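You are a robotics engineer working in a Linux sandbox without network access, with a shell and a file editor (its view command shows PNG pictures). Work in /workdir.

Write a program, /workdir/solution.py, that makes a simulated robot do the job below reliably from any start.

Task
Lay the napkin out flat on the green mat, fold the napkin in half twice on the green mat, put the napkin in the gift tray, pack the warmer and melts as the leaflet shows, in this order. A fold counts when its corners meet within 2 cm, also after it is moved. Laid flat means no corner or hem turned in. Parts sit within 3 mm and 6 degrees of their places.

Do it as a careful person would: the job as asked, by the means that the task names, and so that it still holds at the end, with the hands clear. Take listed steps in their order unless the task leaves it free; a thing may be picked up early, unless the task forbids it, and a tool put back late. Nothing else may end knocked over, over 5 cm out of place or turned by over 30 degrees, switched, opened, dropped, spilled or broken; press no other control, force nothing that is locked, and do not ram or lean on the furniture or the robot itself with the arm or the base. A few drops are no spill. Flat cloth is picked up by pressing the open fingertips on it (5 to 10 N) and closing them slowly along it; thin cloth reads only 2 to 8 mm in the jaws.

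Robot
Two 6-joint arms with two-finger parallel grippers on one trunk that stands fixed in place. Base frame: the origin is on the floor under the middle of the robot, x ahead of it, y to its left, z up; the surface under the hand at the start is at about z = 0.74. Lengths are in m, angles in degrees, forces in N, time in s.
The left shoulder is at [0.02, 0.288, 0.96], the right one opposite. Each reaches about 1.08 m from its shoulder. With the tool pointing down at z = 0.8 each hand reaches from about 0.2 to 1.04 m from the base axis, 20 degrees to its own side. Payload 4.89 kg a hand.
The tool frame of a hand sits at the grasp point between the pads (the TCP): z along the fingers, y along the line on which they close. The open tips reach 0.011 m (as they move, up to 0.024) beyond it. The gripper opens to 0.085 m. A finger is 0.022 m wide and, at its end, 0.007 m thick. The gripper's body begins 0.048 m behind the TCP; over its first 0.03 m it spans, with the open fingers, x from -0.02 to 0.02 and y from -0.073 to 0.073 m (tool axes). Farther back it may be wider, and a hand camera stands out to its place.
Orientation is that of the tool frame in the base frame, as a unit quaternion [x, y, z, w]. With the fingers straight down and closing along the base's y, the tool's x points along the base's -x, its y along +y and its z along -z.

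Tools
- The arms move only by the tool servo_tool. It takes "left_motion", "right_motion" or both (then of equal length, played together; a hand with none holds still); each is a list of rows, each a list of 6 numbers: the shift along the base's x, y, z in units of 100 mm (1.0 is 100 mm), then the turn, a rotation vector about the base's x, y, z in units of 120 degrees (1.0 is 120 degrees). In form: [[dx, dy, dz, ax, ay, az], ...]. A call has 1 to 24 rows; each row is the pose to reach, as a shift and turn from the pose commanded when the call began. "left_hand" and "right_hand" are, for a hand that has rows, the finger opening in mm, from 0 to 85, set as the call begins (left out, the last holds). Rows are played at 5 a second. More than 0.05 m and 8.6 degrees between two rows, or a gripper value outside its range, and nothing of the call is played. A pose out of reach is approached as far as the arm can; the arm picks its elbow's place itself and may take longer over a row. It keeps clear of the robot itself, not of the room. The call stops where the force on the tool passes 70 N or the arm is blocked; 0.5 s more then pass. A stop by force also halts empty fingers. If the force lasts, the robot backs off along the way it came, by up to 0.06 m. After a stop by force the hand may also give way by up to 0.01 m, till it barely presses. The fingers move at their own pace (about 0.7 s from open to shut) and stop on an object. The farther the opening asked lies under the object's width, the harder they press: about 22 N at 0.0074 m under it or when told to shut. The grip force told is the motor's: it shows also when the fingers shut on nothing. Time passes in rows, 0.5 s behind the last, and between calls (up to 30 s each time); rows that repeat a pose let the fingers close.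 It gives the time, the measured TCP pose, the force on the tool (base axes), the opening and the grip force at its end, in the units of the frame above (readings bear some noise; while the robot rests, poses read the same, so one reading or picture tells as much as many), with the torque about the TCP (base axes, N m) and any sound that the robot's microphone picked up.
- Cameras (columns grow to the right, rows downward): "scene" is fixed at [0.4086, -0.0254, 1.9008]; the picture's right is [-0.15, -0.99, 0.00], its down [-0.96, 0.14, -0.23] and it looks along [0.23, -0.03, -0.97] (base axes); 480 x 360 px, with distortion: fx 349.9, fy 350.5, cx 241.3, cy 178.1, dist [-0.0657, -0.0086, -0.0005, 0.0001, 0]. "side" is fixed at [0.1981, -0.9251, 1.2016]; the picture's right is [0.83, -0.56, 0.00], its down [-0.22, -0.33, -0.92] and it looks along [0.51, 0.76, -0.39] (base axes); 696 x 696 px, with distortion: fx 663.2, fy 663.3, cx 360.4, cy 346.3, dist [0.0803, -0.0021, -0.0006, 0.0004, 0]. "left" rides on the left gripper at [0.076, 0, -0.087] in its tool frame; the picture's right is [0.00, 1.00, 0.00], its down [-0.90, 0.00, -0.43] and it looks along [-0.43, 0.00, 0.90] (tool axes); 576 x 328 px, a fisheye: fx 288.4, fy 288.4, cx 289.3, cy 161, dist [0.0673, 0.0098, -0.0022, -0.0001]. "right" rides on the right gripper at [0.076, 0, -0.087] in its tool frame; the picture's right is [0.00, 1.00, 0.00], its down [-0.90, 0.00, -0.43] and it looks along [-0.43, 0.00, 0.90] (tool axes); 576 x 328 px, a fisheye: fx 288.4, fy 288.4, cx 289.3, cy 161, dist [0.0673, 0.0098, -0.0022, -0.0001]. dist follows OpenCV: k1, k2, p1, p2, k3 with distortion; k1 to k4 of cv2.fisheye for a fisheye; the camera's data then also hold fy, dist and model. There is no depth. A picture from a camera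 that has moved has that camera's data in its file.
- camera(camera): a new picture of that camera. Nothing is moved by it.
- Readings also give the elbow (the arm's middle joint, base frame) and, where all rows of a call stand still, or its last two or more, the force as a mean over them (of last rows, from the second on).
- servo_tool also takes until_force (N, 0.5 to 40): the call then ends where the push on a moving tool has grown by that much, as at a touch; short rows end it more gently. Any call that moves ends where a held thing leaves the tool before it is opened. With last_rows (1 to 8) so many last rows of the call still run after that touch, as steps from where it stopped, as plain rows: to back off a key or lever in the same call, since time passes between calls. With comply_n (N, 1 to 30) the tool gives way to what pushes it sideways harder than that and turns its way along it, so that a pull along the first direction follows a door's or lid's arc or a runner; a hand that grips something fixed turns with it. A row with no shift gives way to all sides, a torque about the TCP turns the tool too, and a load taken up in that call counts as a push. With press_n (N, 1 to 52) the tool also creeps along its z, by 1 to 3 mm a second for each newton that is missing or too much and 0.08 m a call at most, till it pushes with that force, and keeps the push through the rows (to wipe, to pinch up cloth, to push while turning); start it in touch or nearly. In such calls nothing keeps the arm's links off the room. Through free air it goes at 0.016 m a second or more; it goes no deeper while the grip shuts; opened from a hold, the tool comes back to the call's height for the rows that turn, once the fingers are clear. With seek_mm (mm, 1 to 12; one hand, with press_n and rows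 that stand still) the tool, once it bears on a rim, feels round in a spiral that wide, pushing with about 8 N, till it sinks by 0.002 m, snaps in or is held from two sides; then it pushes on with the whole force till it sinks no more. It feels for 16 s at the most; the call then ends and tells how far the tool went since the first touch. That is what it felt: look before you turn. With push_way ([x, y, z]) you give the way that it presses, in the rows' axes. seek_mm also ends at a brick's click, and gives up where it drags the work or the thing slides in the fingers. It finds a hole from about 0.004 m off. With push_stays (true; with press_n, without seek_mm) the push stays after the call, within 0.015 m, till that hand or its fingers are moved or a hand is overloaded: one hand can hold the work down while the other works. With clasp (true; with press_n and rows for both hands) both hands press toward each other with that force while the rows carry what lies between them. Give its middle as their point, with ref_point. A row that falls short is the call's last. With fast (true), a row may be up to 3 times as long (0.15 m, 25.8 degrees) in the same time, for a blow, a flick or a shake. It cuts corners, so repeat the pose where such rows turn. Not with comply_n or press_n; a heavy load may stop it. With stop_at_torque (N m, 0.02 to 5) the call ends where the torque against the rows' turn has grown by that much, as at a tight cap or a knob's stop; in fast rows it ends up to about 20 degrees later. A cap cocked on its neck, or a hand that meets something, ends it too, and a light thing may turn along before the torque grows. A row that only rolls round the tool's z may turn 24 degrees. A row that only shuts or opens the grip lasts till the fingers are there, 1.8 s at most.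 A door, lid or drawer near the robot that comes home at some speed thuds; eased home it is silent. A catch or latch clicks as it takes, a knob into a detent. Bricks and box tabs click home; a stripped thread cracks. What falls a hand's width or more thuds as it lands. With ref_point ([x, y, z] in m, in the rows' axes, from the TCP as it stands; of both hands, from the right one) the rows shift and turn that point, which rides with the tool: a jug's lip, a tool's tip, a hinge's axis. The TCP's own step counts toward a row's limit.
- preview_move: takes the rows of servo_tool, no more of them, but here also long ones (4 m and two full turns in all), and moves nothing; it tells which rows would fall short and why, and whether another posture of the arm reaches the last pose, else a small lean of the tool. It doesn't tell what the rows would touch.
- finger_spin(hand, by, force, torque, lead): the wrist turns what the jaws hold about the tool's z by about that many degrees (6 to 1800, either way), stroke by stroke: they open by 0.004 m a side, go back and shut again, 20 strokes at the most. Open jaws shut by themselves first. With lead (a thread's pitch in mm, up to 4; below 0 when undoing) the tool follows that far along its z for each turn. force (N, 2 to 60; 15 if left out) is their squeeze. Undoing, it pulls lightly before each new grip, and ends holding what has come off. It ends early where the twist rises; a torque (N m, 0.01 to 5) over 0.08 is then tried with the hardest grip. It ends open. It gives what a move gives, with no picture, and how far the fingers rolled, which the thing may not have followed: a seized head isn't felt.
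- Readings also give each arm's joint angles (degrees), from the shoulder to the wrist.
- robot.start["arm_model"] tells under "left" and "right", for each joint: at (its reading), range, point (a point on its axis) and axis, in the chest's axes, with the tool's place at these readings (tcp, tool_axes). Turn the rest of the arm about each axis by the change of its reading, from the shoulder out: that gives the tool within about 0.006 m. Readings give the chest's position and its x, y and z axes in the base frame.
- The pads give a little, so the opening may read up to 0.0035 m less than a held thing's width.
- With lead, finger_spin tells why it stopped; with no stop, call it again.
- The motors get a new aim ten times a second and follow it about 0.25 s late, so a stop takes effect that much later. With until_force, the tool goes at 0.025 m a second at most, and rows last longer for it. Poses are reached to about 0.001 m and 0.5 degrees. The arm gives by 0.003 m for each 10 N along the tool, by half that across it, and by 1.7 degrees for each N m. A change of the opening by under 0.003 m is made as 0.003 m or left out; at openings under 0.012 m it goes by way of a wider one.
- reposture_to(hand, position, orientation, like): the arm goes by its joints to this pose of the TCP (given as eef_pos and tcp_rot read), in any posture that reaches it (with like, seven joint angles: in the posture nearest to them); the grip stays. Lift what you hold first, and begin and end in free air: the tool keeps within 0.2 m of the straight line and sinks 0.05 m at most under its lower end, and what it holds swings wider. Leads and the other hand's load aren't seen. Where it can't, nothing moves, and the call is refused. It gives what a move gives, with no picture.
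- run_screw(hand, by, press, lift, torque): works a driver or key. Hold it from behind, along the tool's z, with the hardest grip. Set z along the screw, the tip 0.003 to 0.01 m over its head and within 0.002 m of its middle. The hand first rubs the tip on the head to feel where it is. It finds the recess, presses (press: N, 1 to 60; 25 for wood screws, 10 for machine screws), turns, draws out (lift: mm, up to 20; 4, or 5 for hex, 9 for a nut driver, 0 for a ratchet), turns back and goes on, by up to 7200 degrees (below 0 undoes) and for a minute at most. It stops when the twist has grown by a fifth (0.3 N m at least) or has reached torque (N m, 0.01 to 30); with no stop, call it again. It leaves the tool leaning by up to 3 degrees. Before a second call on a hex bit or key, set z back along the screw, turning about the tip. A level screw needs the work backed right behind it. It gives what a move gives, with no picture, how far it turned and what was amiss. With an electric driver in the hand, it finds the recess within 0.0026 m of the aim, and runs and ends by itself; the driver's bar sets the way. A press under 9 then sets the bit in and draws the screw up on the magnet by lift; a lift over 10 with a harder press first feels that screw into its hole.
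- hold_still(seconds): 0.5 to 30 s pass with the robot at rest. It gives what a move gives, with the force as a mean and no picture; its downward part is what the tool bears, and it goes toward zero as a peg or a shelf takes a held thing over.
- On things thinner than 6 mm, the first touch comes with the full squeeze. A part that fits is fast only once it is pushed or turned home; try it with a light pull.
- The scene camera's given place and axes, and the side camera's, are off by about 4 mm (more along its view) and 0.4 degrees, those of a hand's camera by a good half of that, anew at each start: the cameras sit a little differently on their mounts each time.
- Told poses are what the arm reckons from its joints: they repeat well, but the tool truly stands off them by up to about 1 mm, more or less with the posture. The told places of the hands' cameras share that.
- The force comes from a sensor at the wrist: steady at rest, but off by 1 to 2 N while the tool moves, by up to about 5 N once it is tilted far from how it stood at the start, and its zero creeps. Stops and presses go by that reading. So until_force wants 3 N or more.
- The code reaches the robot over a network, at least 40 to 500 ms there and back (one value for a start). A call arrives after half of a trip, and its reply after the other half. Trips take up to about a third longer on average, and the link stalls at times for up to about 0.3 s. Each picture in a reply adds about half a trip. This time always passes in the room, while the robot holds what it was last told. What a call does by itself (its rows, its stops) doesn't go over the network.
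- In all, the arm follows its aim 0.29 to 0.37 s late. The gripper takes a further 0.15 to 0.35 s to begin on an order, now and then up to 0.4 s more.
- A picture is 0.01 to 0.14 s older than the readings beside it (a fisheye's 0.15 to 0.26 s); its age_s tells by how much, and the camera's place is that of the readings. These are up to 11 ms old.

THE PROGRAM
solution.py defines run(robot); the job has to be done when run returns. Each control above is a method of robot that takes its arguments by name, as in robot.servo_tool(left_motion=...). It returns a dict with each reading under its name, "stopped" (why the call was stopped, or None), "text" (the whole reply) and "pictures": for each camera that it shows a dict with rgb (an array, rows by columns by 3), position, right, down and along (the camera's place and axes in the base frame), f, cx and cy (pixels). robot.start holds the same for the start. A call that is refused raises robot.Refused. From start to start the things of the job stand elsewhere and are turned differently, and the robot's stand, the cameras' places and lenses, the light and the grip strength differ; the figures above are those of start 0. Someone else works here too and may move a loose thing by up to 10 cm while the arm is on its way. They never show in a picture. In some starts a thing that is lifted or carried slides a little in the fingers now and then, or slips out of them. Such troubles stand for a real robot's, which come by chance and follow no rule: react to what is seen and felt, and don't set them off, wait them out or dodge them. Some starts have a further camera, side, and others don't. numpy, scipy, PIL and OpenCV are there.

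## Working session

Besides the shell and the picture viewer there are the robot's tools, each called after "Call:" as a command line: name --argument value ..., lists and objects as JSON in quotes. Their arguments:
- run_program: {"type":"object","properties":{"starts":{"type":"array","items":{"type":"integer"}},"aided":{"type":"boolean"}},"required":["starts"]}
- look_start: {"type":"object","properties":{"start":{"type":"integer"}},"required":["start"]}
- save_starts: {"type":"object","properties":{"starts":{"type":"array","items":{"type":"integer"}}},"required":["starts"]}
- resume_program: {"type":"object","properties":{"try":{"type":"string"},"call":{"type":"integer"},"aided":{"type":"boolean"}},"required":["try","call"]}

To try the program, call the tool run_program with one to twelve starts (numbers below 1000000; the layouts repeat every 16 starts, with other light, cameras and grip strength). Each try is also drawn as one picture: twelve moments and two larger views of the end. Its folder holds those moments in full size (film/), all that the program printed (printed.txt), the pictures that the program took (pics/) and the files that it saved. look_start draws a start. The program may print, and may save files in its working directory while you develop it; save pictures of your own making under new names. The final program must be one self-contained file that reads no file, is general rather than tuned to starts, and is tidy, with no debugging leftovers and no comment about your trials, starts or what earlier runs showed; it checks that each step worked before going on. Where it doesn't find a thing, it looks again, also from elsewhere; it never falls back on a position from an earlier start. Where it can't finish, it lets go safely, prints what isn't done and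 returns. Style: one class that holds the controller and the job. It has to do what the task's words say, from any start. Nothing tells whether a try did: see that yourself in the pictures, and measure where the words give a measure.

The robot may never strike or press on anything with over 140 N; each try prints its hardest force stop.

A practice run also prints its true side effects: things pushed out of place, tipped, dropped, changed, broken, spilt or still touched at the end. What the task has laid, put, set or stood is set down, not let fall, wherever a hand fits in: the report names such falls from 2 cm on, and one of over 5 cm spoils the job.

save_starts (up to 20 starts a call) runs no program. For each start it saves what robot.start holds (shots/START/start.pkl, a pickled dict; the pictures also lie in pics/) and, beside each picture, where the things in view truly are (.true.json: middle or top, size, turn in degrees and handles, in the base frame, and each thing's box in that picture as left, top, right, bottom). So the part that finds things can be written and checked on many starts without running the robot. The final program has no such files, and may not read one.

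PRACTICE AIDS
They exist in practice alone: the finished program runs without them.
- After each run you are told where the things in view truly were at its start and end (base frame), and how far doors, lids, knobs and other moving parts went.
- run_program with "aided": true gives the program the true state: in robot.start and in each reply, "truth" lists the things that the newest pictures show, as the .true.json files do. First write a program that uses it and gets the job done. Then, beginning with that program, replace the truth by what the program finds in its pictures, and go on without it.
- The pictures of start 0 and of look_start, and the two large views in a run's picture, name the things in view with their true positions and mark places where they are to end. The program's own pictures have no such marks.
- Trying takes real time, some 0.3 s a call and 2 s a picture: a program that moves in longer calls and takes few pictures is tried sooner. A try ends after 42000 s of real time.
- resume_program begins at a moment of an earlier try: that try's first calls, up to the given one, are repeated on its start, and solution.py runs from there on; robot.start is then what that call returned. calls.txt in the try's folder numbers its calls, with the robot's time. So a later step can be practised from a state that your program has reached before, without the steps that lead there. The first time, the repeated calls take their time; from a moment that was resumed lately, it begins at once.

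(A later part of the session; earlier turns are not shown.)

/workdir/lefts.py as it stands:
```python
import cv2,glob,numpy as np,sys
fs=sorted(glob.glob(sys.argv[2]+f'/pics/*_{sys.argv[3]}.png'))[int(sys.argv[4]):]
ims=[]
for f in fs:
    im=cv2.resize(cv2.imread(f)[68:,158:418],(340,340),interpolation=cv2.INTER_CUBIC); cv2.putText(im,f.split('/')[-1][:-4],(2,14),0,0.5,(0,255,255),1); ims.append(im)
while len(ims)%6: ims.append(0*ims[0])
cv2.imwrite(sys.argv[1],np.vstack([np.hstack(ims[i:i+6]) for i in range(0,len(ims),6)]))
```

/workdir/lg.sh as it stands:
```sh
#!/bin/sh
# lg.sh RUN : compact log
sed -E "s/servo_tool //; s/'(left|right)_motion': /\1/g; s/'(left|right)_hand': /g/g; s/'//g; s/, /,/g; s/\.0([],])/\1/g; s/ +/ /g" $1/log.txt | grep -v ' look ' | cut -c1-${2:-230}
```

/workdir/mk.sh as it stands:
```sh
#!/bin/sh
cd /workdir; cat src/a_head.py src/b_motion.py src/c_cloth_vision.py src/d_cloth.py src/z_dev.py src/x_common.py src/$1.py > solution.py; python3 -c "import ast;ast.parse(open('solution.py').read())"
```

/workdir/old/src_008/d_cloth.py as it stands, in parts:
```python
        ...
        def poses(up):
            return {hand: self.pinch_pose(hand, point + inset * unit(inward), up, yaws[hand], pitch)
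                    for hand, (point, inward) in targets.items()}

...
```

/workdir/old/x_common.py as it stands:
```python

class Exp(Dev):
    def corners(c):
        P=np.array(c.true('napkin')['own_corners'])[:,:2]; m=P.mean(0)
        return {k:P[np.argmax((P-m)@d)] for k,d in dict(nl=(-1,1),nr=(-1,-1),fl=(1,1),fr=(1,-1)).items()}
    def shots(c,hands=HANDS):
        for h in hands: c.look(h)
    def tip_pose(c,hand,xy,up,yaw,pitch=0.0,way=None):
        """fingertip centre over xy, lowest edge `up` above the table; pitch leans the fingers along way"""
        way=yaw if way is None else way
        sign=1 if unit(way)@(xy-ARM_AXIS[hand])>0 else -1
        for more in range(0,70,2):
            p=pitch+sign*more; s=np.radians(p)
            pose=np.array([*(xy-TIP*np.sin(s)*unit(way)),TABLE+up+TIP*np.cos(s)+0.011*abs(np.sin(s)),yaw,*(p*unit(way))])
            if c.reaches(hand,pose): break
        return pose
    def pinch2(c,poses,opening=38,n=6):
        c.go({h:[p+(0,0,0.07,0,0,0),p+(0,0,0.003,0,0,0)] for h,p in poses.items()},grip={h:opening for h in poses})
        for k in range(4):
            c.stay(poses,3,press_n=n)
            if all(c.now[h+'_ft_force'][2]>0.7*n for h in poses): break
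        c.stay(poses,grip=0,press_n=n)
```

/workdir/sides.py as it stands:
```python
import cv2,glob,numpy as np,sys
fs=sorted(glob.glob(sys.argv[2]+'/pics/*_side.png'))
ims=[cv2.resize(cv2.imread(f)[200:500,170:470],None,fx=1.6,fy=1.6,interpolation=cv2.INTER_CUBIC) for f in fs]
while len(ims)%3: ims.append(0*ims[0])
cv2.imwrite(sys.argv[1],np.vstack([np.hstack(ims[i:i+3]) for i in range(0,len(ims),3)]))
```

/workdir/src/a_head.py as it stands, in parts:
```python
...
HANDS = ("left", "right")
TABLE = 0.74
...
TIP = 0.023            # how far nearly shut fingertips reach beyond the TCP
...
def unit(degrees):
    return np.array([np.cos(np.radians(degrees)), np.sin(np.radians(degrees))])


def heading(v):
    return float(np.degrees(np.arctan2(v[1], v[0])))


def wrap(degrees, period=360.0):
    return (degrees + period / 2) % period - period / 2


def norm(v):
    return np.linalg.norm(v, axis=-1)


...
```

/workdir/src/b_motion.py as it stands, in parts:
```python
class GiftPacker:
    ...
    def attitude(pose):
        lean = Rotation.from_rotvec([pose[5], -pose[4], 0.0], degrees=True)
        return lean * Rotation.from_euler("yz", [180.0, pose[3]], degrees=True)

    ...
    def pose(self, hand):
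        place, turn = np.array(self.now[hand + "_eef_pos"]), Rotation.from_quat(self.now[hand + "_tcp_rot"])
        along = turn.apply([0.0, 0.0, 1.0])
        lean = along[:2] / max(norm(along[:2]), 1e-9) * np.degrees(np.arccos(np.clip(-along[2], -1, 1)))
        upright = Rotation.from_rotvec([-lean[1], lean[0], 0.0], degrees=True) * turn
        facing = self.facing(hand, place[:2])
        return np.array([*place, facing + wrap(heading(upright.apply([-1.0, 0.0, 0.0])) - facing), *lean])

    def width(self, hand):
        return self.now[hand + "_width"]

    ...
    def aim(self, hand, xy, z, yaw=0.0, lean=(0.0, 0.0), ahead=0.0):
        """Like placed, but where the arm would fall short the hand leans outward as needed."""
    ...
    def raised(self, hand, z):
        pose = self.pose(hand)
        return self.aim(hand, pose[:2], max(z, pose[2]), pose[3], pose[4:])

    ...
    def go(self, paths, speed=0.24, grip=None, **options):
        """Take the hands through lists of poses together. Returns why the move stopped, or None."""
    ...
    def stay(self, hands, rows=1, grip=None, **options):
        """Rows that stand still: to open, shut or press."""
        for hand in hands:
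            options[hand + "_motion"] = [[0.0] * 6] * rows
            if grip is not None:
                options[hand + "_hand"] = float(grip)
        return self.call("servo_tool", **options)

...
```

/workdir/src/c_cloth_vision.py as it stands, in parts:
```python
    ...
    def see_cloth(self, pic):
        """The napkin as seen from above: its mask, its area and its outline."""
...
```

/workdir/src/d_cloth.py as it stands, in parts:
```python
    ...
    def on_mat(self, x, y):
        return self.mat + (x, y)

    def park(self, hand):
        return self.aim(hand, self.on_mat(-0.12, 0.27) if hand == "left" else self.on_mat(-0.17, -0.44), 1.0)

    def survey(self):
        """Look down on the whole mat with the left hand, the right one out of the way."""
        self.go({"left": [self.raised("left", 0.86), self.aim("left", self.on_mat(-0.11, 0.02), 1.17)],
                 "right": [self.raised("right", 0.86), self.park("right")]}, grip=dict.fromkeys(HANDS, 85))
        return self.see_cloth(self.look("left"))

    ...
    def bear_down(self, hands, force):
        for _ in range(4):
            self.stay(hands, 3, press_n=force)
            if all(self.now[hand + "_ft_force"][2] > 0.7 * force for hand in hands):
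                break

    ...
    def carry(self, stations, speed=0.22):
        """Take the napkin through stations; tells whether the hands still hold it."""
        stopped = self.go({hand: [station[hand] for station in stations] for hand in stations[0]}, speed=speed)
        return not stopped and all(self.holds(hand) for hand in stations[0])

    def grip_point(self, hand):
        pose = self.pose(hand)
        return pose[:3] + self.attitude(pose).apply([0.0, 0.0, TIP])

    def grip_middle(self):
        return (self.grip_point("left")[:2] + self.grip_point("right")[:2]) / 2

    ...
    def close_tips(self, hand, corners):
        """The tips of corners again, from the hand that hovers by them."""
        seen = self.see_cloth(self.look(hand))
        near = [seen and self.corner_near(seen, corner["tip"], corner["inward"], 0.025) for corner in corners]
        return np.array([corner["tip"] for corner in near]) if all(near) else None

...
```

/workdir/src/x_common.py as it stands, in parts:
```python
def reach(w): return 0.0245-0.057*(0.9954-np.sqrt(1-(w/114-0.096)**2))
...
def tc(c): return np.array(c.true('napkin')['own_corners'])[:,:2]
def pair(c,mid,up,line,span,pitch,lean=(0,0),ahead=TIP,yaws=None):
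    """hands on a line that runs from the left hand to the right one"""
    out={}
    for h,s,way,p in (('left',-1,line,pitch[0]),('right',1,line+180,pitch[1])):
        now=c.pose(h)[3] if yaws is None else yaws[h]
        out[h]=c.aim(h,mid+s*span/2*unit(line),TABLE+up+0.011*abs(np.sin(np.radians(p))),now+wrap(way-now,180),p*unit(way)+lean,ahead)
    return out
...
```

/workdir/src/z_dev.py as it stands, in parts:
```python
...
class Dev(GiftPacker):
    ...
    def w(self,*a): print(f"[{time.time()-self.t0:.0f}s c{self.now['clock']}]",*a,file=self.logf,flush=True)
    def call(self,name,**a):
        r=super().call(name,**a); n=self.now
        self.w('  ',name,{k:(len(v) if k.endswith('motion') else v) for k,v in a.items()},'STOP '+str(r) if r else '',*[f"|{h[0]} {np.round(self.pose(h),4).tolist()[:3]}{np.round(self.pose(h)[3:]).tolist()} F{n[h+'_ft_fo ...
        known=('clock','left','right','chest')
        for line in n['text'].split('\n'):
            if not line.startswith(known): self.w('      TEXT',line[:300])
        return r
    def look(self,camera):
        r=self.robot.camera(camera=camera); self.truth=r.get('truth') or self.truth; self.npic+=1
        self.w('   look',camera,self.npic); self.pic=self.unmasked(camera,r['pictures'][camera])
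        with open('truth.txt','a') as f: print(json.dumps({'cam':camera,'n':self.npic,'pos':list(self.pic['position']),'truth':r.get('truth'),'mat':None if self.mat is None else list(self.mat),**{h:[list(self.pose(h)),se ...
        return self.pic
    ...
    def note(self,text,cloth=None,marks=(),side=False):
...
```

```bash
cd /workdir; cat >> src/x_common.py <<'E'
def gather(c,hands,w,force=3.2,step=4.5):
    c.bear_down(hands,force)
    for o in np.linspace(w,13,int(round((w-13)/step))+1)[1:]: c.stay(hands,grip=o,press_n=force)
    c.stay(hands,grip=0,press_n=force)
def smooth(c,hands,w,way,force=3.2,steps=4):
    """open under press while the inner finger stays put"""
    c.bear_down(hands,force)
    for o in np.linspace(14,w,steps):
        a={}
        for h in hands:
            a[h+'_motion']=[[*(unit(way)*(o/1000-c.width(h))*5).tolist(),0,0,0,0]]; a[h+'_hand']=float(o)
        c.call('servo_tool',press_n=force,**a)
def tipat(c,h,xy,up,way,pitch=0.0,w=0.0):
    now=c.pose(h)[3]
    return c.aim(h,xy,TABLE+up+0.011*abs(np.sin(np.radians(pitch))),now+wrap(way-now,180),pitch*unit(way),reach(w) if w else TIP)
def probe(c,poses):
    a={}
    for h,p in poses.items():
        o=c.pose(h); a[h+'_motion']=[[*((p[:3]-o[:3])*10).tolist(),*((c.attitude(p)*c.attitude(o).inv()).as_rotvec(degrees=True)/120).tolist()]]
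    try: return c.robot.preview_move(**a)['text'][:200]
    except Exception as e: return repr(e)
E
cat > src/run13.py <<'E'
def run(robot):
    c=Dev(robot)
    c.mat=np.array([0.648,0.148]); Y={'left':-90,'right':90}; P=(0,12); W=42
    cloth=c.see_cloth(c.look('left')); c.note('fold1',cloth); C=c.corners(cloth); K=np.array([k['tip'] for k in C])
    def spots(K):
        l,r=(K[3]+K[0])/2,(K[1]+K[2])/2; line=heading(K[0]-K[3])+90; n=(r-l)@unit(line)
        return l+(0.019+(n-0.033)/2)*unit(line),line,n-0.033
    mid,line,span=spots(K)
    c.go({h:[c.raised(h,0.86),p] for h,p in pair(c,mid,0.075,line,span,P,yaws=Y).items()},grip=dict.fromkeys(HANDS,W))
    for sp,pp in ((0.13,(0,0)),(0.125,(0,0)),(0.12,(0,0)),(0.11,(0,0)),(0.12,(0,6)),(0.11,(0,12)),(0.10,(0,20))): c.w('probe',sp,pp,probe(c,pair(c,mid,0.075,line,sp,pp)))
    K[[3,0]]=c.close_tips('left',[C[3],C[0]]); K[[1,2]]=c.close_tips('right',[C[1],C[2]]); c.w('K',np.round((K-c.mat)*1000).tolist())
    mid,line,span=spots(K)
    c.go(pair(c,mid,0.0035,line,span,P),0.15); gather(c,HANDS,W); c.shots(); c.note('pinched')
    goal=c.on_mat(0.04,-0.03); span=c.span()
    at=lambda o,al,up,ln=-90: pair(c,o+(al,0),up,ln,span,P)
    c.carry([at(mid,0,0.06,line),at(mid,0,0.18),at(goal,-0.22,0.18)],0.15); c.shots(); c.note('hang',side=True)
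    c.carry([at(goal,-0.21,0.155),at(goal,-0.14,0.13),at(goal,-0.09,0.1),at(goal,0,0.014)],0.14); c.shots(); c.note('laid')
    c.stay(HANDS,grip=24); c.carry([at(goal,0.01,0.02),at(goal,0.01,0.1)],0.12)
    cloth=c.survey(); c.note('fold2',cloth); C=c.corners(cloth); K=np.array([k['tip'] for k in C]); c.w('K',np.round((K-c.mat)*1000).tolist())
    line=heading(K[1]-K[0]); u=unit(line); v=unit(line+90)
    S={'left':K[0]+0.018*u+0.03*v,'right':K[1]-0.018*u+0.03*v}; WAY={'left':line,'right':line+180}
    c.go({'right':[c.raised('right',0.86),c.aim('right',S['right'],TABLE+0.06,line+180,(0,0),TIP)],'left':c.aim('left',S['left']+(0,0.08),TABLE+0.15,line,(0,0),TIP)},grip=dict.fromkeys(HANDS,W))
    c.go({'right':tipat(c,'right',S['right'],0.006,line+180,0,W)},0.15); gather(c,['right'],W); c.look('right'); c.note('right pinched')
    c.go({'right':tipat(c,'right',S['right'],0.008,line+180,12),'left':tipat(c,'left',S['left'],0.05,line,0,W)})
    c.go({'left':tipat(c,'left',S['left'],0.005,line,0,W)},0.15); gather(c,['left'],W); c.shots(); c.note('left pinched')
    start,span=c.grip_middle(),c.span(); bay=c.on_mat(-0.113,-0.355)
    c.carry([at(start,0.005,0.025,line),at(start,0.02,0.06,line)],0.1); c.shots(); c.note('lifted',side=True)
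    c.carry([at(start,0.06,0.13),at(start,0.07,0.19),at(bay,0.12,0.19)],0.16); c.note('hang',side=True)
    c.carry([at(bay,0.115,0.14),at(bay,0.06,0.11),at(bay,0,0.06),at(bay,-0.031,0.026)],0.12); c.shots(); c.note('in',side=True)
    smooth(c,['left'],W,180); c.look('left'); c.note('left open')
    R=c.grip_point('right')[:2]
    c.go({'left':[c.raised('left',0.86),c.aim('left',bay+(0,0.2),0.95,-90)]}); c.go({'right':tipat(c,'right',R,0.025,90)})
    smooth(c,['right'],W,180); c.look('right'); c.note('right open')
    c.go({'left':c.park('left'),'right':[c.raised('right',0.86),c.aim('right',c.on_mat(-0.16,-0.355),0.98)]}); c.look('right'); c.note('end',side=True)
E
./mk.sh run13
```

```text
(no output)
```

Call:
resume_program --try "011_start8" --call 55 --aided true

```text
start 8: the program ran to its end; ended at 238 s after 88 calls; force stops 0; side effects: none; picture: runs/024_start8/film.png
truly, at the start (base frame, m): napkin middle [0.666, 0.094, 0.764], its own corners [[0.575, 0.089, 0.742], [0.624, -0.003, 0.741], [0.619, 0.026, 0.744], [0.714, 0.221, 0.754]], 21% lying open; green mat top [0.648, 0.148, 0.74], turned -90.0 degrees; gift tray top [0.535, -0.207, 0.758], turned -90.0 degrees; beeswax tealight middle [0.488, -0.377, 0.764], turned -90.0 degrees; melt warmer middle [0.691, -0.377, 0.781], turned -73.0 degrees; warmer dish middle [0.72, -0.478, 0.762], turned 21.0 degrees; pink wax melt middle [0.574, -0.464, 0.762], turned 95.0 degrees; green wax melt middle [0.602, -0.396, 0.762], turned -163.0 degrees; orange wax melt middle [0.509, -0.512, 0.762], turned -90.0 degrees; purple wax melt middle [0.521, -0.449, 0.762], turned 180.0 degrees; red wax melt middle [0.423, -0.405, 0.762], turned 90.0 degrees; gift tray middle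 [0.582, -0.207, 0.765], turned -90.0 degrees; gift board middle [0.586, -0.322, 0.746], turned -90.0 degrees; gift leaflet middle [0.929, -0.262, 0.873], turned -107.0 degrees
truly, at the end (base frame, m): napkin middle [0.551, -0.225, 0.773], its own corners [[0.491, -0.234, 0.759], [0.478, -0.234, 0.76], [0.56, -0.164, 0.76], [0.501, -0.143, 0.759]], 24% lying open; green mat top [0.648, 0.148, 0.74], turned -90.0 degrees; gift tray top [0.534, -0.207, 0.758], turned -90.0 degrees; beeswax tealight middle [0.488, -0.377, 0.764], turned -90.0 degrees; melt warmer middle [0.691, -0.377, 0.781], turned -73.0 degrees; warmer dish middle [0.72, -0.478, 0.762], turned 21.0 degrees; pink wax melt middle [0.574, -0.464, 0.762], turned 95.0 degrees; green wax melt middle [0.602, -0.396, 0.762], turned -163.0 degrees; orange wax melt middle [0.508, -0.512, 0.762], turned -90.0 degrees; purple wax melt middle [0.521, -0.449, 0.762], turned 180.0 degrees; red wax melt middle [0.423, -0.405, 0.762], turned 90.0 degrees; gift tray middle [0.582, -0.207, 0.765], turned -90.0 degrees; gift board middle [0.586, -0.322, 0.746], turned -90.0 degrees
```

```bash
cd /workdir; ./lg.sh runs/024_start8 260 | grep -E ' N[0-9]|K |tips|g0,|g0}|g0.0[,}]|STOP|TEXT|probe'; python3 lefts.py v/l24.png runs/024_start8 left 1;python3 lefts.py v/r24.png runs/024_start8 right 0; python3 sides.py v/s24.png runs/024_start8
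```

```text
[2s c112.4] N1 fold1 area 0.0576 TRUE open 0.5 top 0.753 [[-188,52,4],[144,52,1],[142,59,1],[-188,56,5]]
[9s c116.3] probe 0.13 (0,0) every row is in reach
[10s c116.3] probe 0.125 (0,0) every row is in reach
[11s c116.3] probe 0.12 (0,0) every row is in reach
[11s c116.3] probe 0.11 (0,0) every row is in reach
[12s c116.3] probe 0.12 (0,6) every row is in reach
[12s c116.3] probe 0.11 (0,12) every row is in reach
[13s c116.3] probe 0.1 (0,20) every row is in reach
[16s c116.3] K [[-191,54],[-193,-106],[152,-102],[137,60]]
[125s c134.9] {press_n: 3.2,left1,g0,right1,g0.0} |l [0.6212,0.1864,0.7658][-89,0,0] F[0.4,-0.6,3.3] w0.0019 g34.5 |r [0.6248,0.0538,0.7671][91,0,13] F[-0.8,1.8,2.1] w0.0023 g33.9
[133s c134.9] N2 pinched TRUE open 0.46 top 0.762 [[-176,48,4],[133,47,1],[127,56,1],[-175,49,5]]
[176s c139.1] N3 hang TRUE open 0.08 top 0.936 [[-183,-29,1],[-186,-52,1],[-171,43,23],[-196,43,30]]
[214s c143.4] N4 laid TRUE open 0.26 top 0.774 [[-146,-25,1],[-115,-69,1],[-93,57,1],[-110,45,1]]
[243s c151] N5 fold2 area 0.0335 TRUE open 0.28 top 0.777 [[-146,-24,1],[-115,-69,1],[-94,57,1],[-110,45,1]]
[243s c151] K [[-112,41],[-104,-128],[58,-114],[56,53]]
[442s c176.2] {press_n: 3.2,right1,g0.0} |r [0.5733,0.0387,0.7681][92,0,0] F[-0.7,-0.4,3.9] w0.0042 g11.3
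[447s c176.2] N6 right pinched TRUE open 0.27 top 0.767 [[-149,-42,1],[-115,-73,1],[-92,59,1],[-124,29,1]]
[679s c195.5] {press_n: 3.2,left1,g0.0} |l [0.5674,0.1725,0.7658][-87,0,0] F[0.6,0.1,2.8] w0.0091 g30.9
[688s c195.5] N7 left pinched TRUE open 0.24 top 0.774 [[-150,-51,1],[-111,-83,1],[-96,52,11],[-109,25,1]]
[723s c198.1] N8 lifted TRUE open 0.23 top 0.826 [[-110,-62,29],[-96,-87,42],[-108,56,3],[-84,22,37]]
[774s c203.2] N9 hang TRUE open 0.15 top 0.957 [[-47,-372,161],[-32,-397,173],[-85,-311,23],[-15,-290,167]]
[833s c207] N10 in TRUE open 0.22 top 0.81 [[-157,-383,19],[-170,-382,20],[-88,-312,21],[-146,-290,19]]
[964s c218] N11 left open TRUE open 0.22 top 0.811 [[-157,-383,19],[-170,-382,20],[-88,-312,21],[-146,-290,18]]
[1180s c230.8] N12 right open TRUE open 0.23 top 0.808 [[-157,-382,19],[-170,-382,20],[-88,-312,20],[-147,-291,19]]
[1225s c236.8] N13 end TRUE open 0.24 top 0.808 [[-157,-382,19],[-170,-382,20],[-88,-312,20],[-147,-291,19]]
```

View /workdir/v/l24.png

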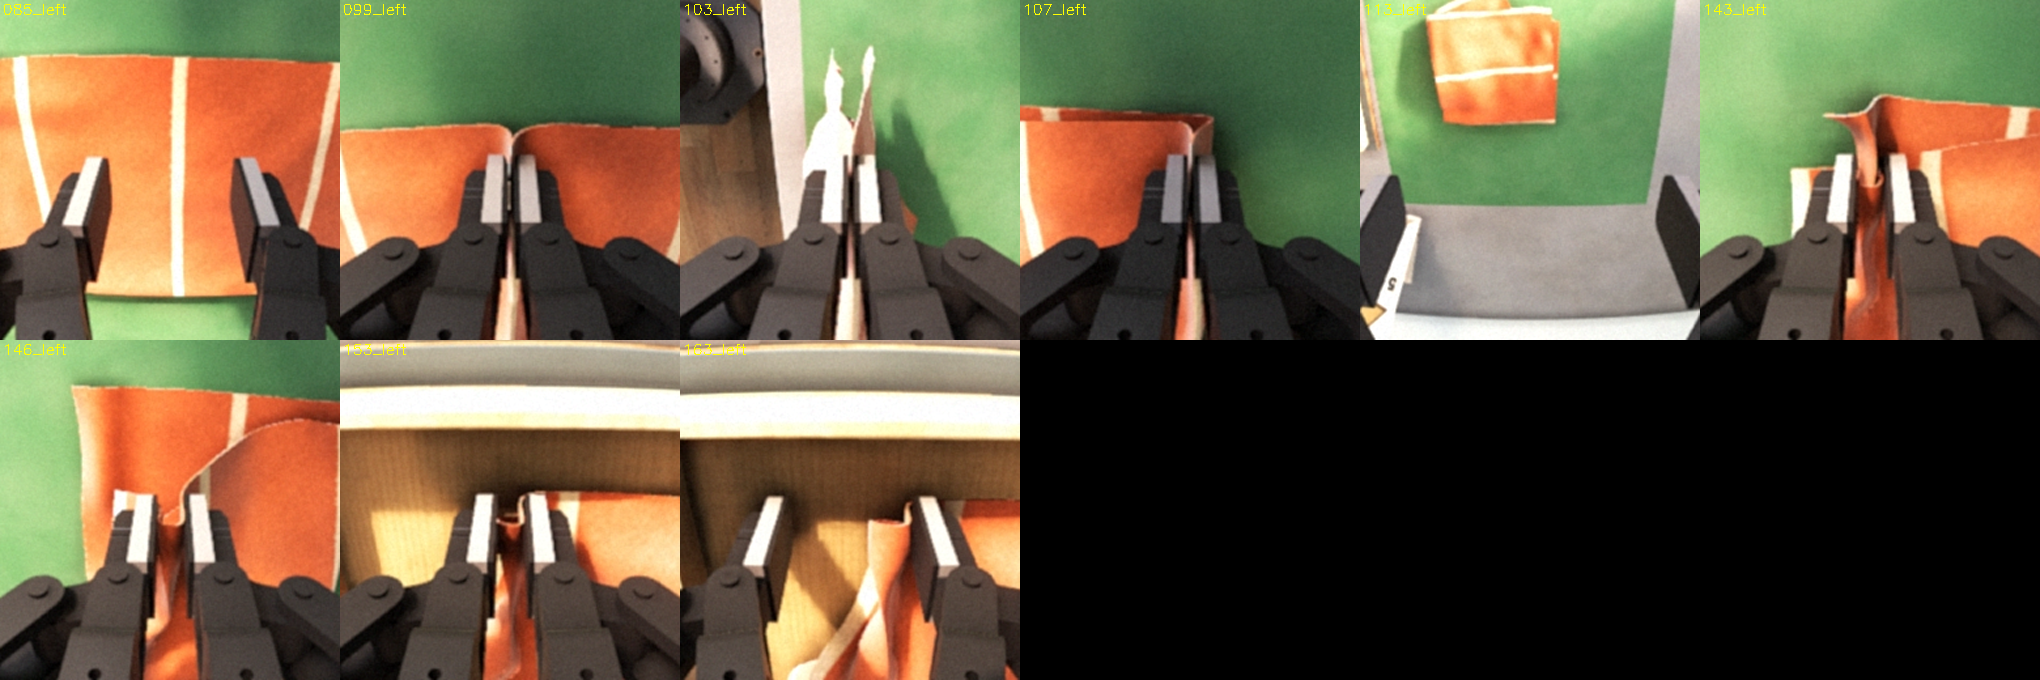

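```bash
cd /workdir; ./lg.sh runs/024_start8 200 | sed -n 10,50p
```

```text
[16s c116.3] K [[-191,54],[-193,-106],[152,-102],[137,60]]
[21s c120.6] {left4,right4} |l [0.621,0.1864,0.7662][-89,-0,-0] F[0,-0.7,-0.2] w0.0426 g0.0 |r [0.625,0.0533,0.7687][91,0,12] F[-0.1,0.3,-0.3] w0.0426 g0.0
[29s c122.1] {press_n: 3.2,left3,right3} |l [0.6211,0.1864,0.764][-89,-0,-0] F[-0.3,-0.3,3.5] w0.0426 g0.6 |r [0.624,0.0542,0.7652][91,0,12] F[-0.3,0.4,0.4] w0.0426 g0.0
[38s c123.6] {press_n: 3.2,left3,right3} |l [0.6211,0.1864,0.764][-89,-0,-0] F[0,-0.3,3.1] w0.0426 g0.4 |r [0.6242,0.0542,0.7651][91,0,12] F[-0.5,-0.2,3.5] w0.0426 g0.4
[48s c125.3] {press_n: 3.2,left1,g37.166666666666664,right1,g37.166666666666664} |l [0.6213,0.1863,0.7645][-89,0,-0] F[-0.5,-0.1,4.6] w0.0369 g0.1 |r [0.6245,0.0545,0.7657][91,0,12] F[-0.9,-0.1,4.1] w
[59s c126.8] {press_n: 3.2,left1,g32.333333333333336,right1,g32.333333333333336} |l [0.6213,0.1863,0.7649][-89,0,-0] F[-0.5,0.1,4] w0.0319 g1.1 |r [0.6247,0.0545,0.766][91,0,12] F[-1.1,-0.1,3.8] w0.03
[69s c128.3] {press_n: 3.2,left1,g27.5,right1,g27.5} |l [0.6213,0.1861,0.7655][-89,0,-0] F[-0.5,-0.2,4.1] w0.0274 g1.2 |r [0.6245,0.0544,0.7664][91,0,12] F[-0.6,0.2,3.6] w0.0274 g0.2
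[79s c129.8] {press_n: 3.2,left1,g22.666666666666668,right1,g22.666666666666668} |l [0.6213,0.186,0.7658][-89,0,-0] F[-0.3,-0.5,4] w0.0228 g1.1 |r [0.6248,0.0547,0.7666][91,0,12] F[-0.8,0.3,4.5] w0.02
[92s c131.3] {press_n: 3.2,left1,g17.833333333333336,right1,g17.833333333333336} |l [0.6213,0.1865,0.766][-89,0,0] F[-0.1,0.1,3.7] w0.0167 g0.5 |r [0.6244,0.0545,0.7668][91,0,12] F[-0.3,0.5,4.5] w0.01
[104s c132.8] {press_n: 3.2,left1,g13,right1,g13.0} |l [0.6211,0.1865,0.7659][-89,0,0] F[-0.4,-0.3,3.6] w0.0122 g0.8 |r [0.6246,0.0543,0.7668][91,0,12] F[-0.4,0.8,4] w0.0122 g1.2
[125s c134.9] {press_n: 3.2,left1,g0,right1,g0.0} |l [0.6212,0.1864,0.7658][-89,0,0] F[0.4,-0.6,3.3] w0.0019 g34.5 |r [0.6248,0.0538,0.7671][91,0,13] F[-0.8,1.8,2.1] w0.0023 g33.9
[133s c134.9] N2 pinched TRUE open 0.46 top 0.762 [[-176,48,4],[133,47,1],[127,56,1],[-175,49,5]]
[164s c139.1] {left13,right13} |l [0.4675,0.1818,0.9417][-90,0,0] F[-0.5,-0.4,-0.7] w0.0019 g33.5 |r [0.4675,0.0492,0.9429][90,-0,12] F[-0.3,0.6,-0.9] w0.0019 g33.4
[176s c139.1] N3 hang TRUE open 0.08 top 0.936 [[-183,-29,1],[-186,-52,1],[-171,43,23],[-196,43,30]]
[206s c143.4] {left12,right12} |l [0.688,0.1823,0.7775][-90,0,-0] F[-0.6,-0.3,0.1] w0.0019 g33.5 |r [0.6879,0.0498,0.779][90,0,12] F[-0.9,0.3,0] w0.0019 g34.4
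[214s c143.4] N4 laid TRUE open 0.26 top 0.774 [[-146,-25,1],[-115,-69,1],[-93,57,1],[-110,45,1]]
[227s c145.6] {left1,g24,right1,g24.0} |l [0.6879,0.1823,0.7774][-90,0,-0] F[-0.7,-0.2,0.3] w0.0239 g0.1 |r [0.6876,0.0498,0.779][90,0,12] F[-0.5,0.1,-0.3] w0.0239 g0.0
[234s c147.5] {left5,right5} |l [0.6986,0.1818,0.8635][-90,0,-0] F[0.3,-0.4,-0.4] w0.0239 g0.2 |r [0.6982,0.0493,0.8652][90,-0,12] F[-0.2,-0.1,-0.6] w0.0243 g0.1
[241s c151] {left13,g85,right13,g85.0} |l [0.5378,0.1677,1.1696][-0,-0,-0] F[-0.4,0.2,-0.6] w0.0851 g0.0 |r [0.4781,-0.2918,0.9994][-0,0,0] F[-0.8,-0.1,-0.5] w0.0851 g0.0
[243s c151] N5 fold2 area 0.0335 TRUE open 0.28 top 0.777 [[-146,-24,1],[-115,-69,1],[-94,57,1],[-110,45,1]]
[243s c151] K [[-112,41],[-104,-128],[58,-114],[56,53]]
[253s c157.2] {right24,g42,left24,g42.0} |l [0.5673,0.2528,0.9128][-87,0,-0] F[-0.5,-0.5,-0.2] w0.0422 g0.1 |r [0.5736,0.0389,0.8231][92,-0,0] F[-0.5,-0.1,0.1] w0.0426 g0.1
[260s c158.7] {right3} |r [0.5729,0.0389,0.7696][92,-0,0] F[-0.5,-0.3,0.1] w0.0426 g0.1
[268s c160.2] {press_n: 3.2,right3} |r [0.5727,0.039,0.7667][92,-0,0] F[-0.9,-0.4,1] w0.0426 g0.2
[281s c161.7] {press_n: 3.2,right3} |r [0.5728,0.0381,0.7652][92,-0,0] F[-0.9,0.1,2.8] w0.0426 g0.5
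[295s c163.2] {press_n: 3.2,right1,g37.166666666666664} |r [0.573,0.0383,0.7657][92,0,-0] F[-1,-0.1,3.3] w0.0369 g1.0
[307s c164.5] {press_n: 3.2,right1,g32.333333333333336} |r [0.5732,0.0386,0.7665][92,0,-0] F[-0.7,-0.3,2.7] w0.0319 g1.5
[323s c166] {press_n: 3.2,right1,g27.5} |r [0.5734,0.0387,0.7668][92,0,-0] F[-0.9,-0.4,2.8] w0.0277 g0.4
[338s c167.3] {press_n: 3.2,right1,g22.666666666666668} |r [0.5736,0.0389,0.7669][92,0,-0] F[-0.8,-0.2,3.3] w0.022 g1.9
[353s c168.8] {press_n: 3.2,right1,g17.833333333333336} |r [0.5734,0.039,0.7672][92,0,-0] F[-0.7,-0.3,2.8] w0.0171 g0.7
[369s c170.3] {press_n: 3.2,right1,g13.0} |r [0.5732,0.0387,0.7672][92,0,0] F[0,-0.4,4] w0.0129 g1.4
[442s c176.2] {press_n: 3.2,right1,g0.0} |r [0.5733,0.0387,0.7681][92,0,0] F[-0.7,-0.4,3.9] w0.0042 g11.3
[447s c176.2] N6 right pinched TRUE open 0.27 top 0.767 [[-149,-42,1],[-115,-73,1],[-92,59,1],[-124,29,1]]
[465s c178.3] {right4,left4} |l [0.5674,0.172,0.8126][-87,0,0] F[-0.2,0,0.5] w0.0422 g0.2 |r [0.5729,0.0331,0.7717][93,-1,12] F[-0.4,0.7,0.3] w0.0042 g9.9
[478s c179.6] {left2} |l [0.567,0.1725,0.7677][-87,-0,0] F[0.2,-0.3,0] w0.0422 g0.1
[499s c181.1] {press_n: 3.2,left3} |l [0.567,0.1725,0.7647][-87,-0,0] F[-0.5,-0.2,1] w0.0422 g0.1
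[525s c182.6] {press_n: 3.2,left3} |l [0.5668,0.1725,0.7638][-87,-0,0] F[-0.2,-0.1,1.6] w0.0422 g0.0
[549s c184.1] {press_n: 3.2,left3} |l [0.5668,0.1725,0.7636][-87,-0,0] F[-0.2,-0.2,3.2] w0.0422 g0.5
[571s c185.6] {press_n: 3.2,left1,g37.166666666666664} |l [0.5672,0.1725,0.7642][-87,0,0] F[0.3,0,3.3] w0.0365 g0.7
[591s c187.1] {press_n: 3.2,left1,g32.333333333333336} |l [0.5676,0.1725,0.765][-87,0,0] F[0.5,0.2,3.9] w0.0315 g0.9
[607s c188.6] {press_n: 3.2,left1,g27.5} |l [0.5671,0.1726,0.7654][-87,0,0] F[0.9,-0.6,3.7] w0.027 g0.8
```

```bash
cd /workdir; python3 - <<'E'
import cv2,numpy as np
fs=['runs/023_start8/pics/093_left.png','runs/023_start8/pics/104_left.png','runs/023_start8/pics/119_left.png','runs/024_start8/pics/099_left.png','runs/024_start8/pics/100_right.png']
ims=[cv2.resize(cv2.imread(f)[125:245,250:330],None,fx=5,fy=5,interpolation=cv2.INTER_CUBIC) for f in fs]
a=np.hstack(ims)
b=np.hstack([cv2.resize(cv2.imread(f),(1000,569)) for f in fs[3:]])
cv2.imwrite('v/z.png',np.vstack([a,b]))
E
```

```text
(no output)
```

View /workdir/v/z.png

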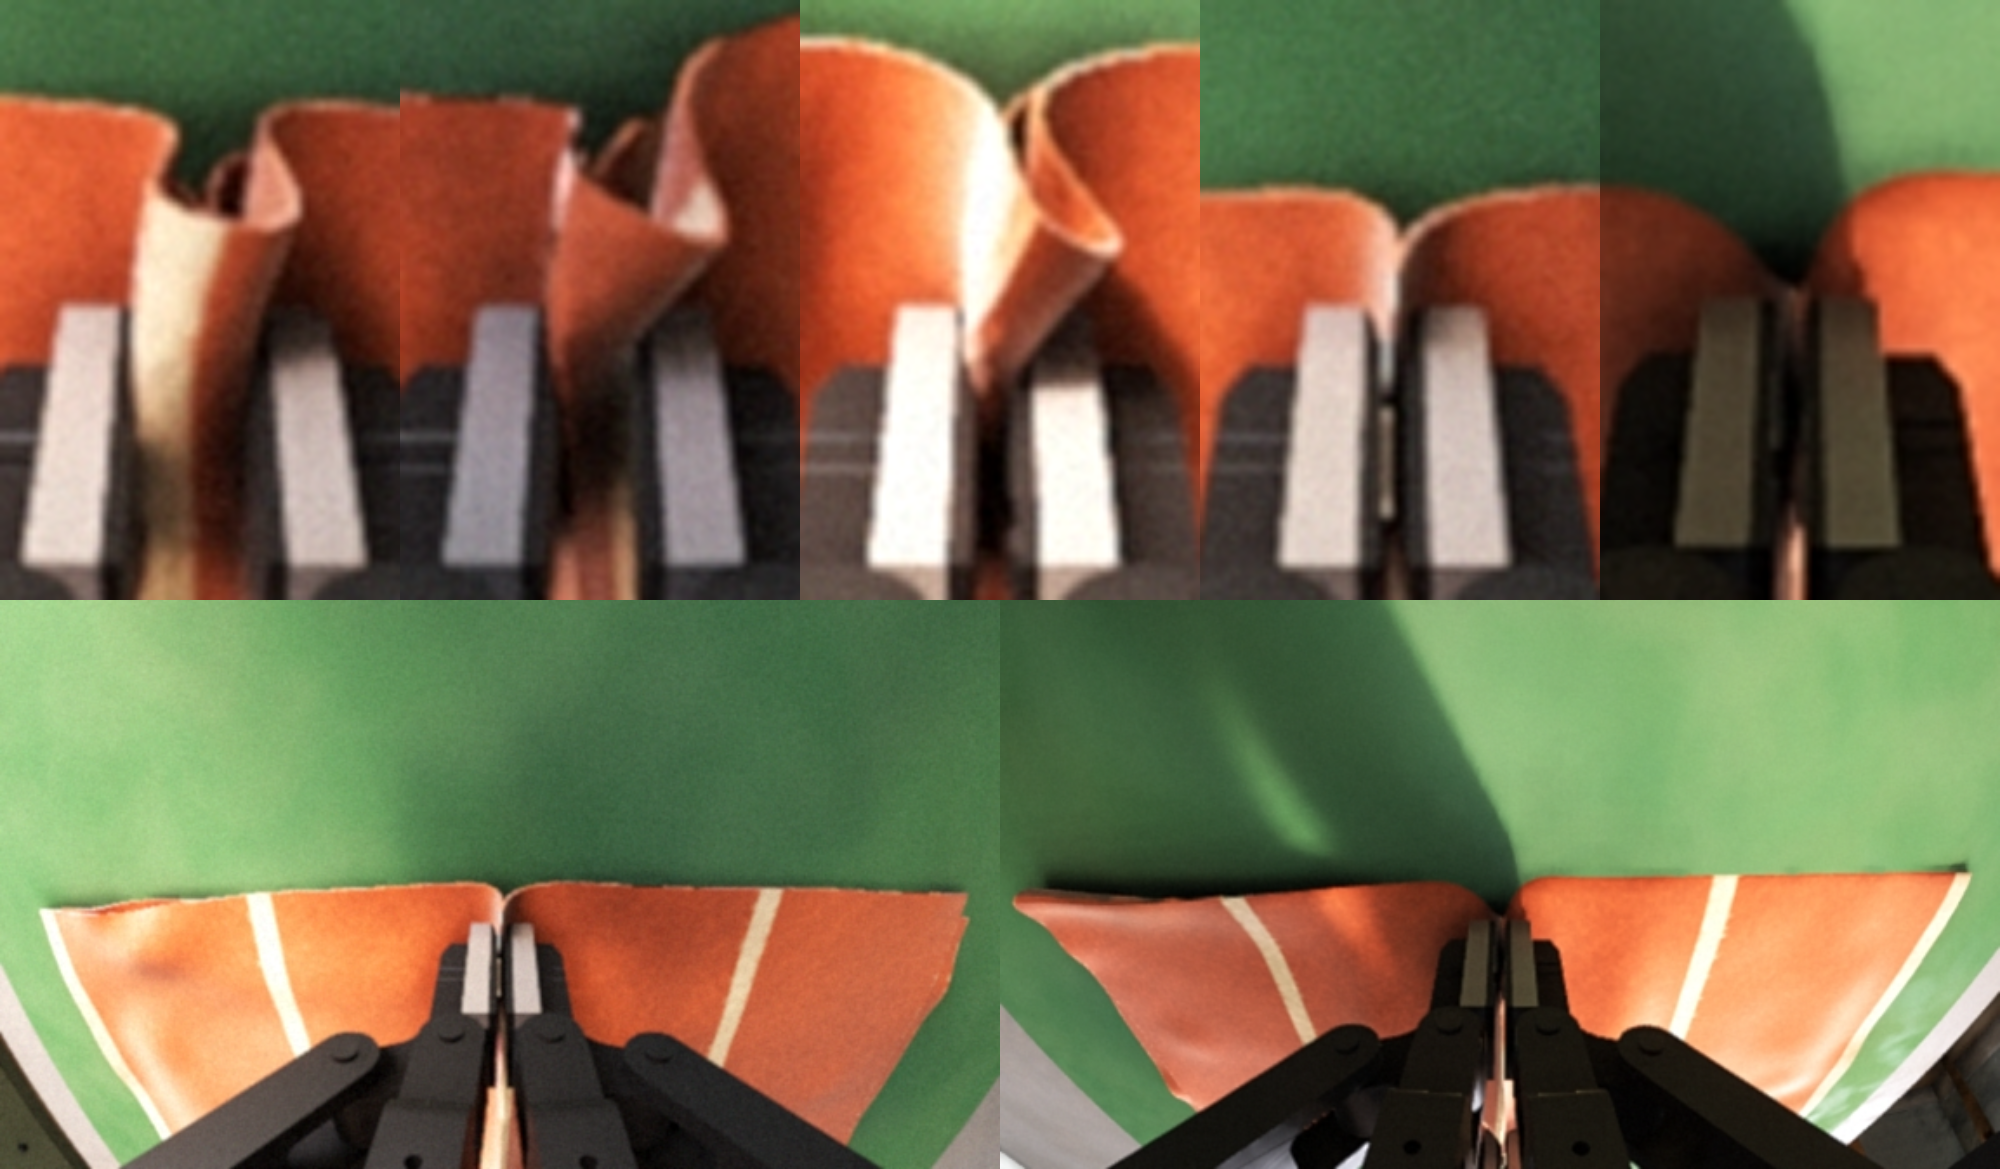

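```bash
cd /workdir
cat > src/run14.py <<'E'
def run(robot):
    c=Dev(robot)
    c.mat=np.array([0.648,0.148]); Y={'left':-90,'right':90}; P=(0,12); W=56; F=6
    cloth=c.see_cloth(c.look('left')); c.note('fold1',cloth); C=c.corners(cloth); K=np.array([k['tip'] for k in C])
    def spots(K):
        l,r=(K[3]+K[0])/2,(K[1]+K[2])/2; line=heading(K[0]-K[3])+90; n=(r-l)@unit(line)
        return l+(0.021+(n-0.035)/2)*unit(line),line,n-0.035
    mid,line,span=spots(K)
    c.go({h:[c.raised(h,0.86),p] for h,p in pair(c,mid,0.075,line,span,P,yaws=Y).items()},grip=dict.fromkeys(HANDS,W))
    K[[3,0]]=c.close_tips('left',[C[3],C[0]]); K[[1,2]]=c.close_tips('right',[C[1],C[2]]); c.w('K',np.round((K-c.mat)*1000).tolist())
    mid,line,span=spots(K)
    goal=c.on_mat(0.04,-0.03)
    at=lambda o,al,up,ln=-90: pair(c,o+(al,0),up,ln,span,P)
    for k in range(2):
        c.go(pair(c,mid,0.001,line,span,P),0.15); gather(c,HANDS,W,F,5.4); c.shots(); c.note('pinched')
        c.carry([at(mid,0,0.06,line)],0.1); c.look('left'); c.note('lifted'); T=tc(c)
        if max(norm(T[0]-T[3]),norm(T[1]-T[2]))<0.016: break
        if k: return
        c.carry([at(mid,0,0.006,line)],0.1); c.bear_down(HANDS,4); c.stay(HANDS,grip=30,press_n=4); c.stay(HANDS,grip=W,press_n=4)
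        c.go(at(mid,0,0.03,line)); c.look('left'); c.note('again')
    c.carry([at(mid,0,0.17),at(goal,-0.22,0.17)],0.15); c.shots(); c.note('hang',side=True)
    c.carry([at(goal,-0.21,0.15),at(goal,-0.14,0.125),at(goal,-0.09,0.095),at(goal,0,0.012)],0.14); c.look('left'); c.note('laid')
    c.stay(HANDS,grip=20); c.carry([at(goal,0.03,0.02),at(goal,0.04,0.1)],0.12)
    cloth=c.survey(); c.note('fold2',cloth); C=c.corners(cloth); K=np.array([k['tip'] for k in C]); c.w('K',np.round((K-c.mat)*1000).tolist())
    if np.ptp(tc(c),axis=0).max()>0.03: return
    line=heading(K[1]-K[0]); u=unit(line); v=unit(line+90); P=(0,0)
    start=(K[0]+K[1])/2+0.039*v; span=norm(K[1]-K[0])-0.038
    c.go({h:[c.raised(h,0.86),p] for h,p in pair(c,start,0.05,line,span,P,yaws=Y).items()},grip=dict.fromkeys(HANDS,W))
    c.go(at(start,0,0.003,line),0.15); gather(c,HANDS,W,F,5.4); c.shots(); c.note('pinched')
    bay=c.on_mat(-0.113,-0.355)
    c.carry([at(start,0.005,0.025,line),at(start,0.02,0.06,line)],0.1); c.shots(); c.note('lifted',side=True)
    if np.ptp(tc(c),axis=0).max()>0.04: return
    c.carry([at(start,0.06,0.12),at(start,0.07,0.175),at(bay,0.12,0.175)],0.16); c.note('hang',side=True)
    c.carry([at(bay,0.115,0.125),at(bay,0.07,0.1),at(bay,0.015,0.055),at(bay,-0.018,0.026)],0.12); c.shots(); c.note('in',side=True)
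    smooth(c,HANDS,W,180,4,5); c.shots(); c.note('open')
    c.go({'left':[c.raised('left',0.86),c.park('left')],'right':[c.raised('right',0.86),c.aim('right',c.on_mat(-0.16,-0.355),0.98)]}); c.look('right'); c.note('end',side=True)
E
./mk.sh run14
```

```text
(no output)
```

Call:
resume_program --try "011_start8" --call 55 --aided true

```text
start 8: the program ran to its end; ended at 154 s after 29 calls; force stops 0; side effects: none; picture: runs/025_start8/film.png
truly, at the start (base frame, m): napkin middle [0.666, 0.094, 0.764], its own corners [[0.575, 0.089, 0.742], [0.624, -0.003, 0.741], [0.619, 0.026, 0.744], [0.714, 0.221, 0.754]], 21% lying open; green mat top [0.648, 0.148, 0.74], turned -90.0 degrees; gift tray top [0.535, -0.207, 0.758], turned -90.0 degrees; beeswax tealight middle [0.488, -0.377, 0.764], turned -90.0 degrees; melt warmer middle [0.691, -0.377, 0.781], turned -73.0 degrees; warmer dish middle [0.72, -0.478, 0.762], turned 21.0 degrees; pink wax melt middle [0.574, -0.464, 0.762], turned 95.0 degrees; green wax melt middle [0.602, -0.396, 0.762], turned -163.0 degrees; orange wax melt middle [0.509, -0.512, 0.762], turned -90.0 degrees; purple wax melt middle [0.521, -0.449, 0.762], turned 180.0 degrees; red wax melt middle [0.423, -0.405, 0.762], turned 90.0 degrees; gift tray middle [0.582, -0.207, 0.765], turned -90.0 degrees; gift board middle [0.586, -0.322, 0.746], turned -90.0 degrees; gift leaflet middle [0.929, -0.262, 0.873], turned -107.0 degrees
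truly, at the end (base frame, m): napkin middle [0.622, 0.1, 0.746], its own corners [[0.511, 0.106, 0.746], [0.59, 0.086, 0.74], [0.545, 0.184, 0.741], [0.549, 0.192, 0.741]], 30% lying open; green mat top [0.648, 0.148, 0.74], turned -90.0 degrees; gift tray top [0.535, -0.207, 0.758], turned -90.0 degrees; beeswax tealight middle [0.488, -0.377, 0.764], turned -90.0 degrees; melt warmer middle [0.691, -0.377, 0.781], turned -73.0 degrees; warmer dish middle [0.72, -0.478, 0.762], turned 21.0 degrees; pink wax melt middle [0.574, -0.464, 0.762], turned 95.0 degrees; green wax melt middle [0.602, -0.396, 0.762], turned -163.0 degrees; orange wax melt middle [0.509, -0.512, 0.762], turned -90.0 degrees; purple wax melt middle [0.521, -0.449, 0.762], turned 180.0 degrees; red wax melt middle [0.423, -0.405, 0.762], turned 90.0 degrees; gift board middle [0.586, -0.322, 0.746], turned -90.0 degrees; gift tray middle [0.582, -0.207, 0.765], turned -90.0 degrees
```

```bash
cd /workdir; ./lg.sh runs/025_start8 260 | grep -E ' N[0-9]|K |tips|g0,|g0}|g0.0[,}]|STOP|TEXT|probe'; python3 lefts.py v/l.png runs/025_start8 left 2;python3 lefts.py v/r.png runs/025_start8 right 1; python3 sides.py v/s.png runs/025_start8
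```

```text
[2s c112.4] N1 fold1 area 0.0576 TRUE open 0.5 top 0.753 [[-188,52,4],[144,52,1],[142,59,1],[-188,56,5]]
[17s c116.3] K [[-191,54],[-191,-106],[152,-102],[137,60]]
[250s c136.1] {press_n: 6,left1,g0,right1,g0.0} |l [0.6214,0.184,0.7659][-89,0,-0] F[-2.1,-0.3,7.4] w0.0103 g31.0 |r [0.6251,0.0539,0.7671][91,0,12] F[-1.4,-0.2,5.4] w0.0103 g29.5
[269s c136.1] N2 pinched TRUE open 0.44 top 0.766 [[-167,52,4],[124,50,1],[121,57,1],[-167,55,5]]
[314s c138.4] N3 lifted TRUE open 0.38 top 0.819 [[-145,53,4],[111,37,1],[108,44,1],[-145,56,5]]
[396s c141.7] N4 hang TRUE open 0.1 top 0.933 [[-169,-8,1],[-121,-47,1],[-164,37,15],[-195,53,33]]
[467s c145.8] N5 laid TRUE open 0.27 top 0.774 [[-140,-37,6],[-60,-60,1],[-104,38,1],[-100,53,1]]
[535s c153.3] N6 fold2 area 0.0343 TRUE open 0.3 top 0.765 [[-137,-42,6],[-58,-62,0],[-103,36,1],[-99,44,1]]
[535s c153.3] K [[-101,41],[-83,-162],[76,-108],[58,54]]
```

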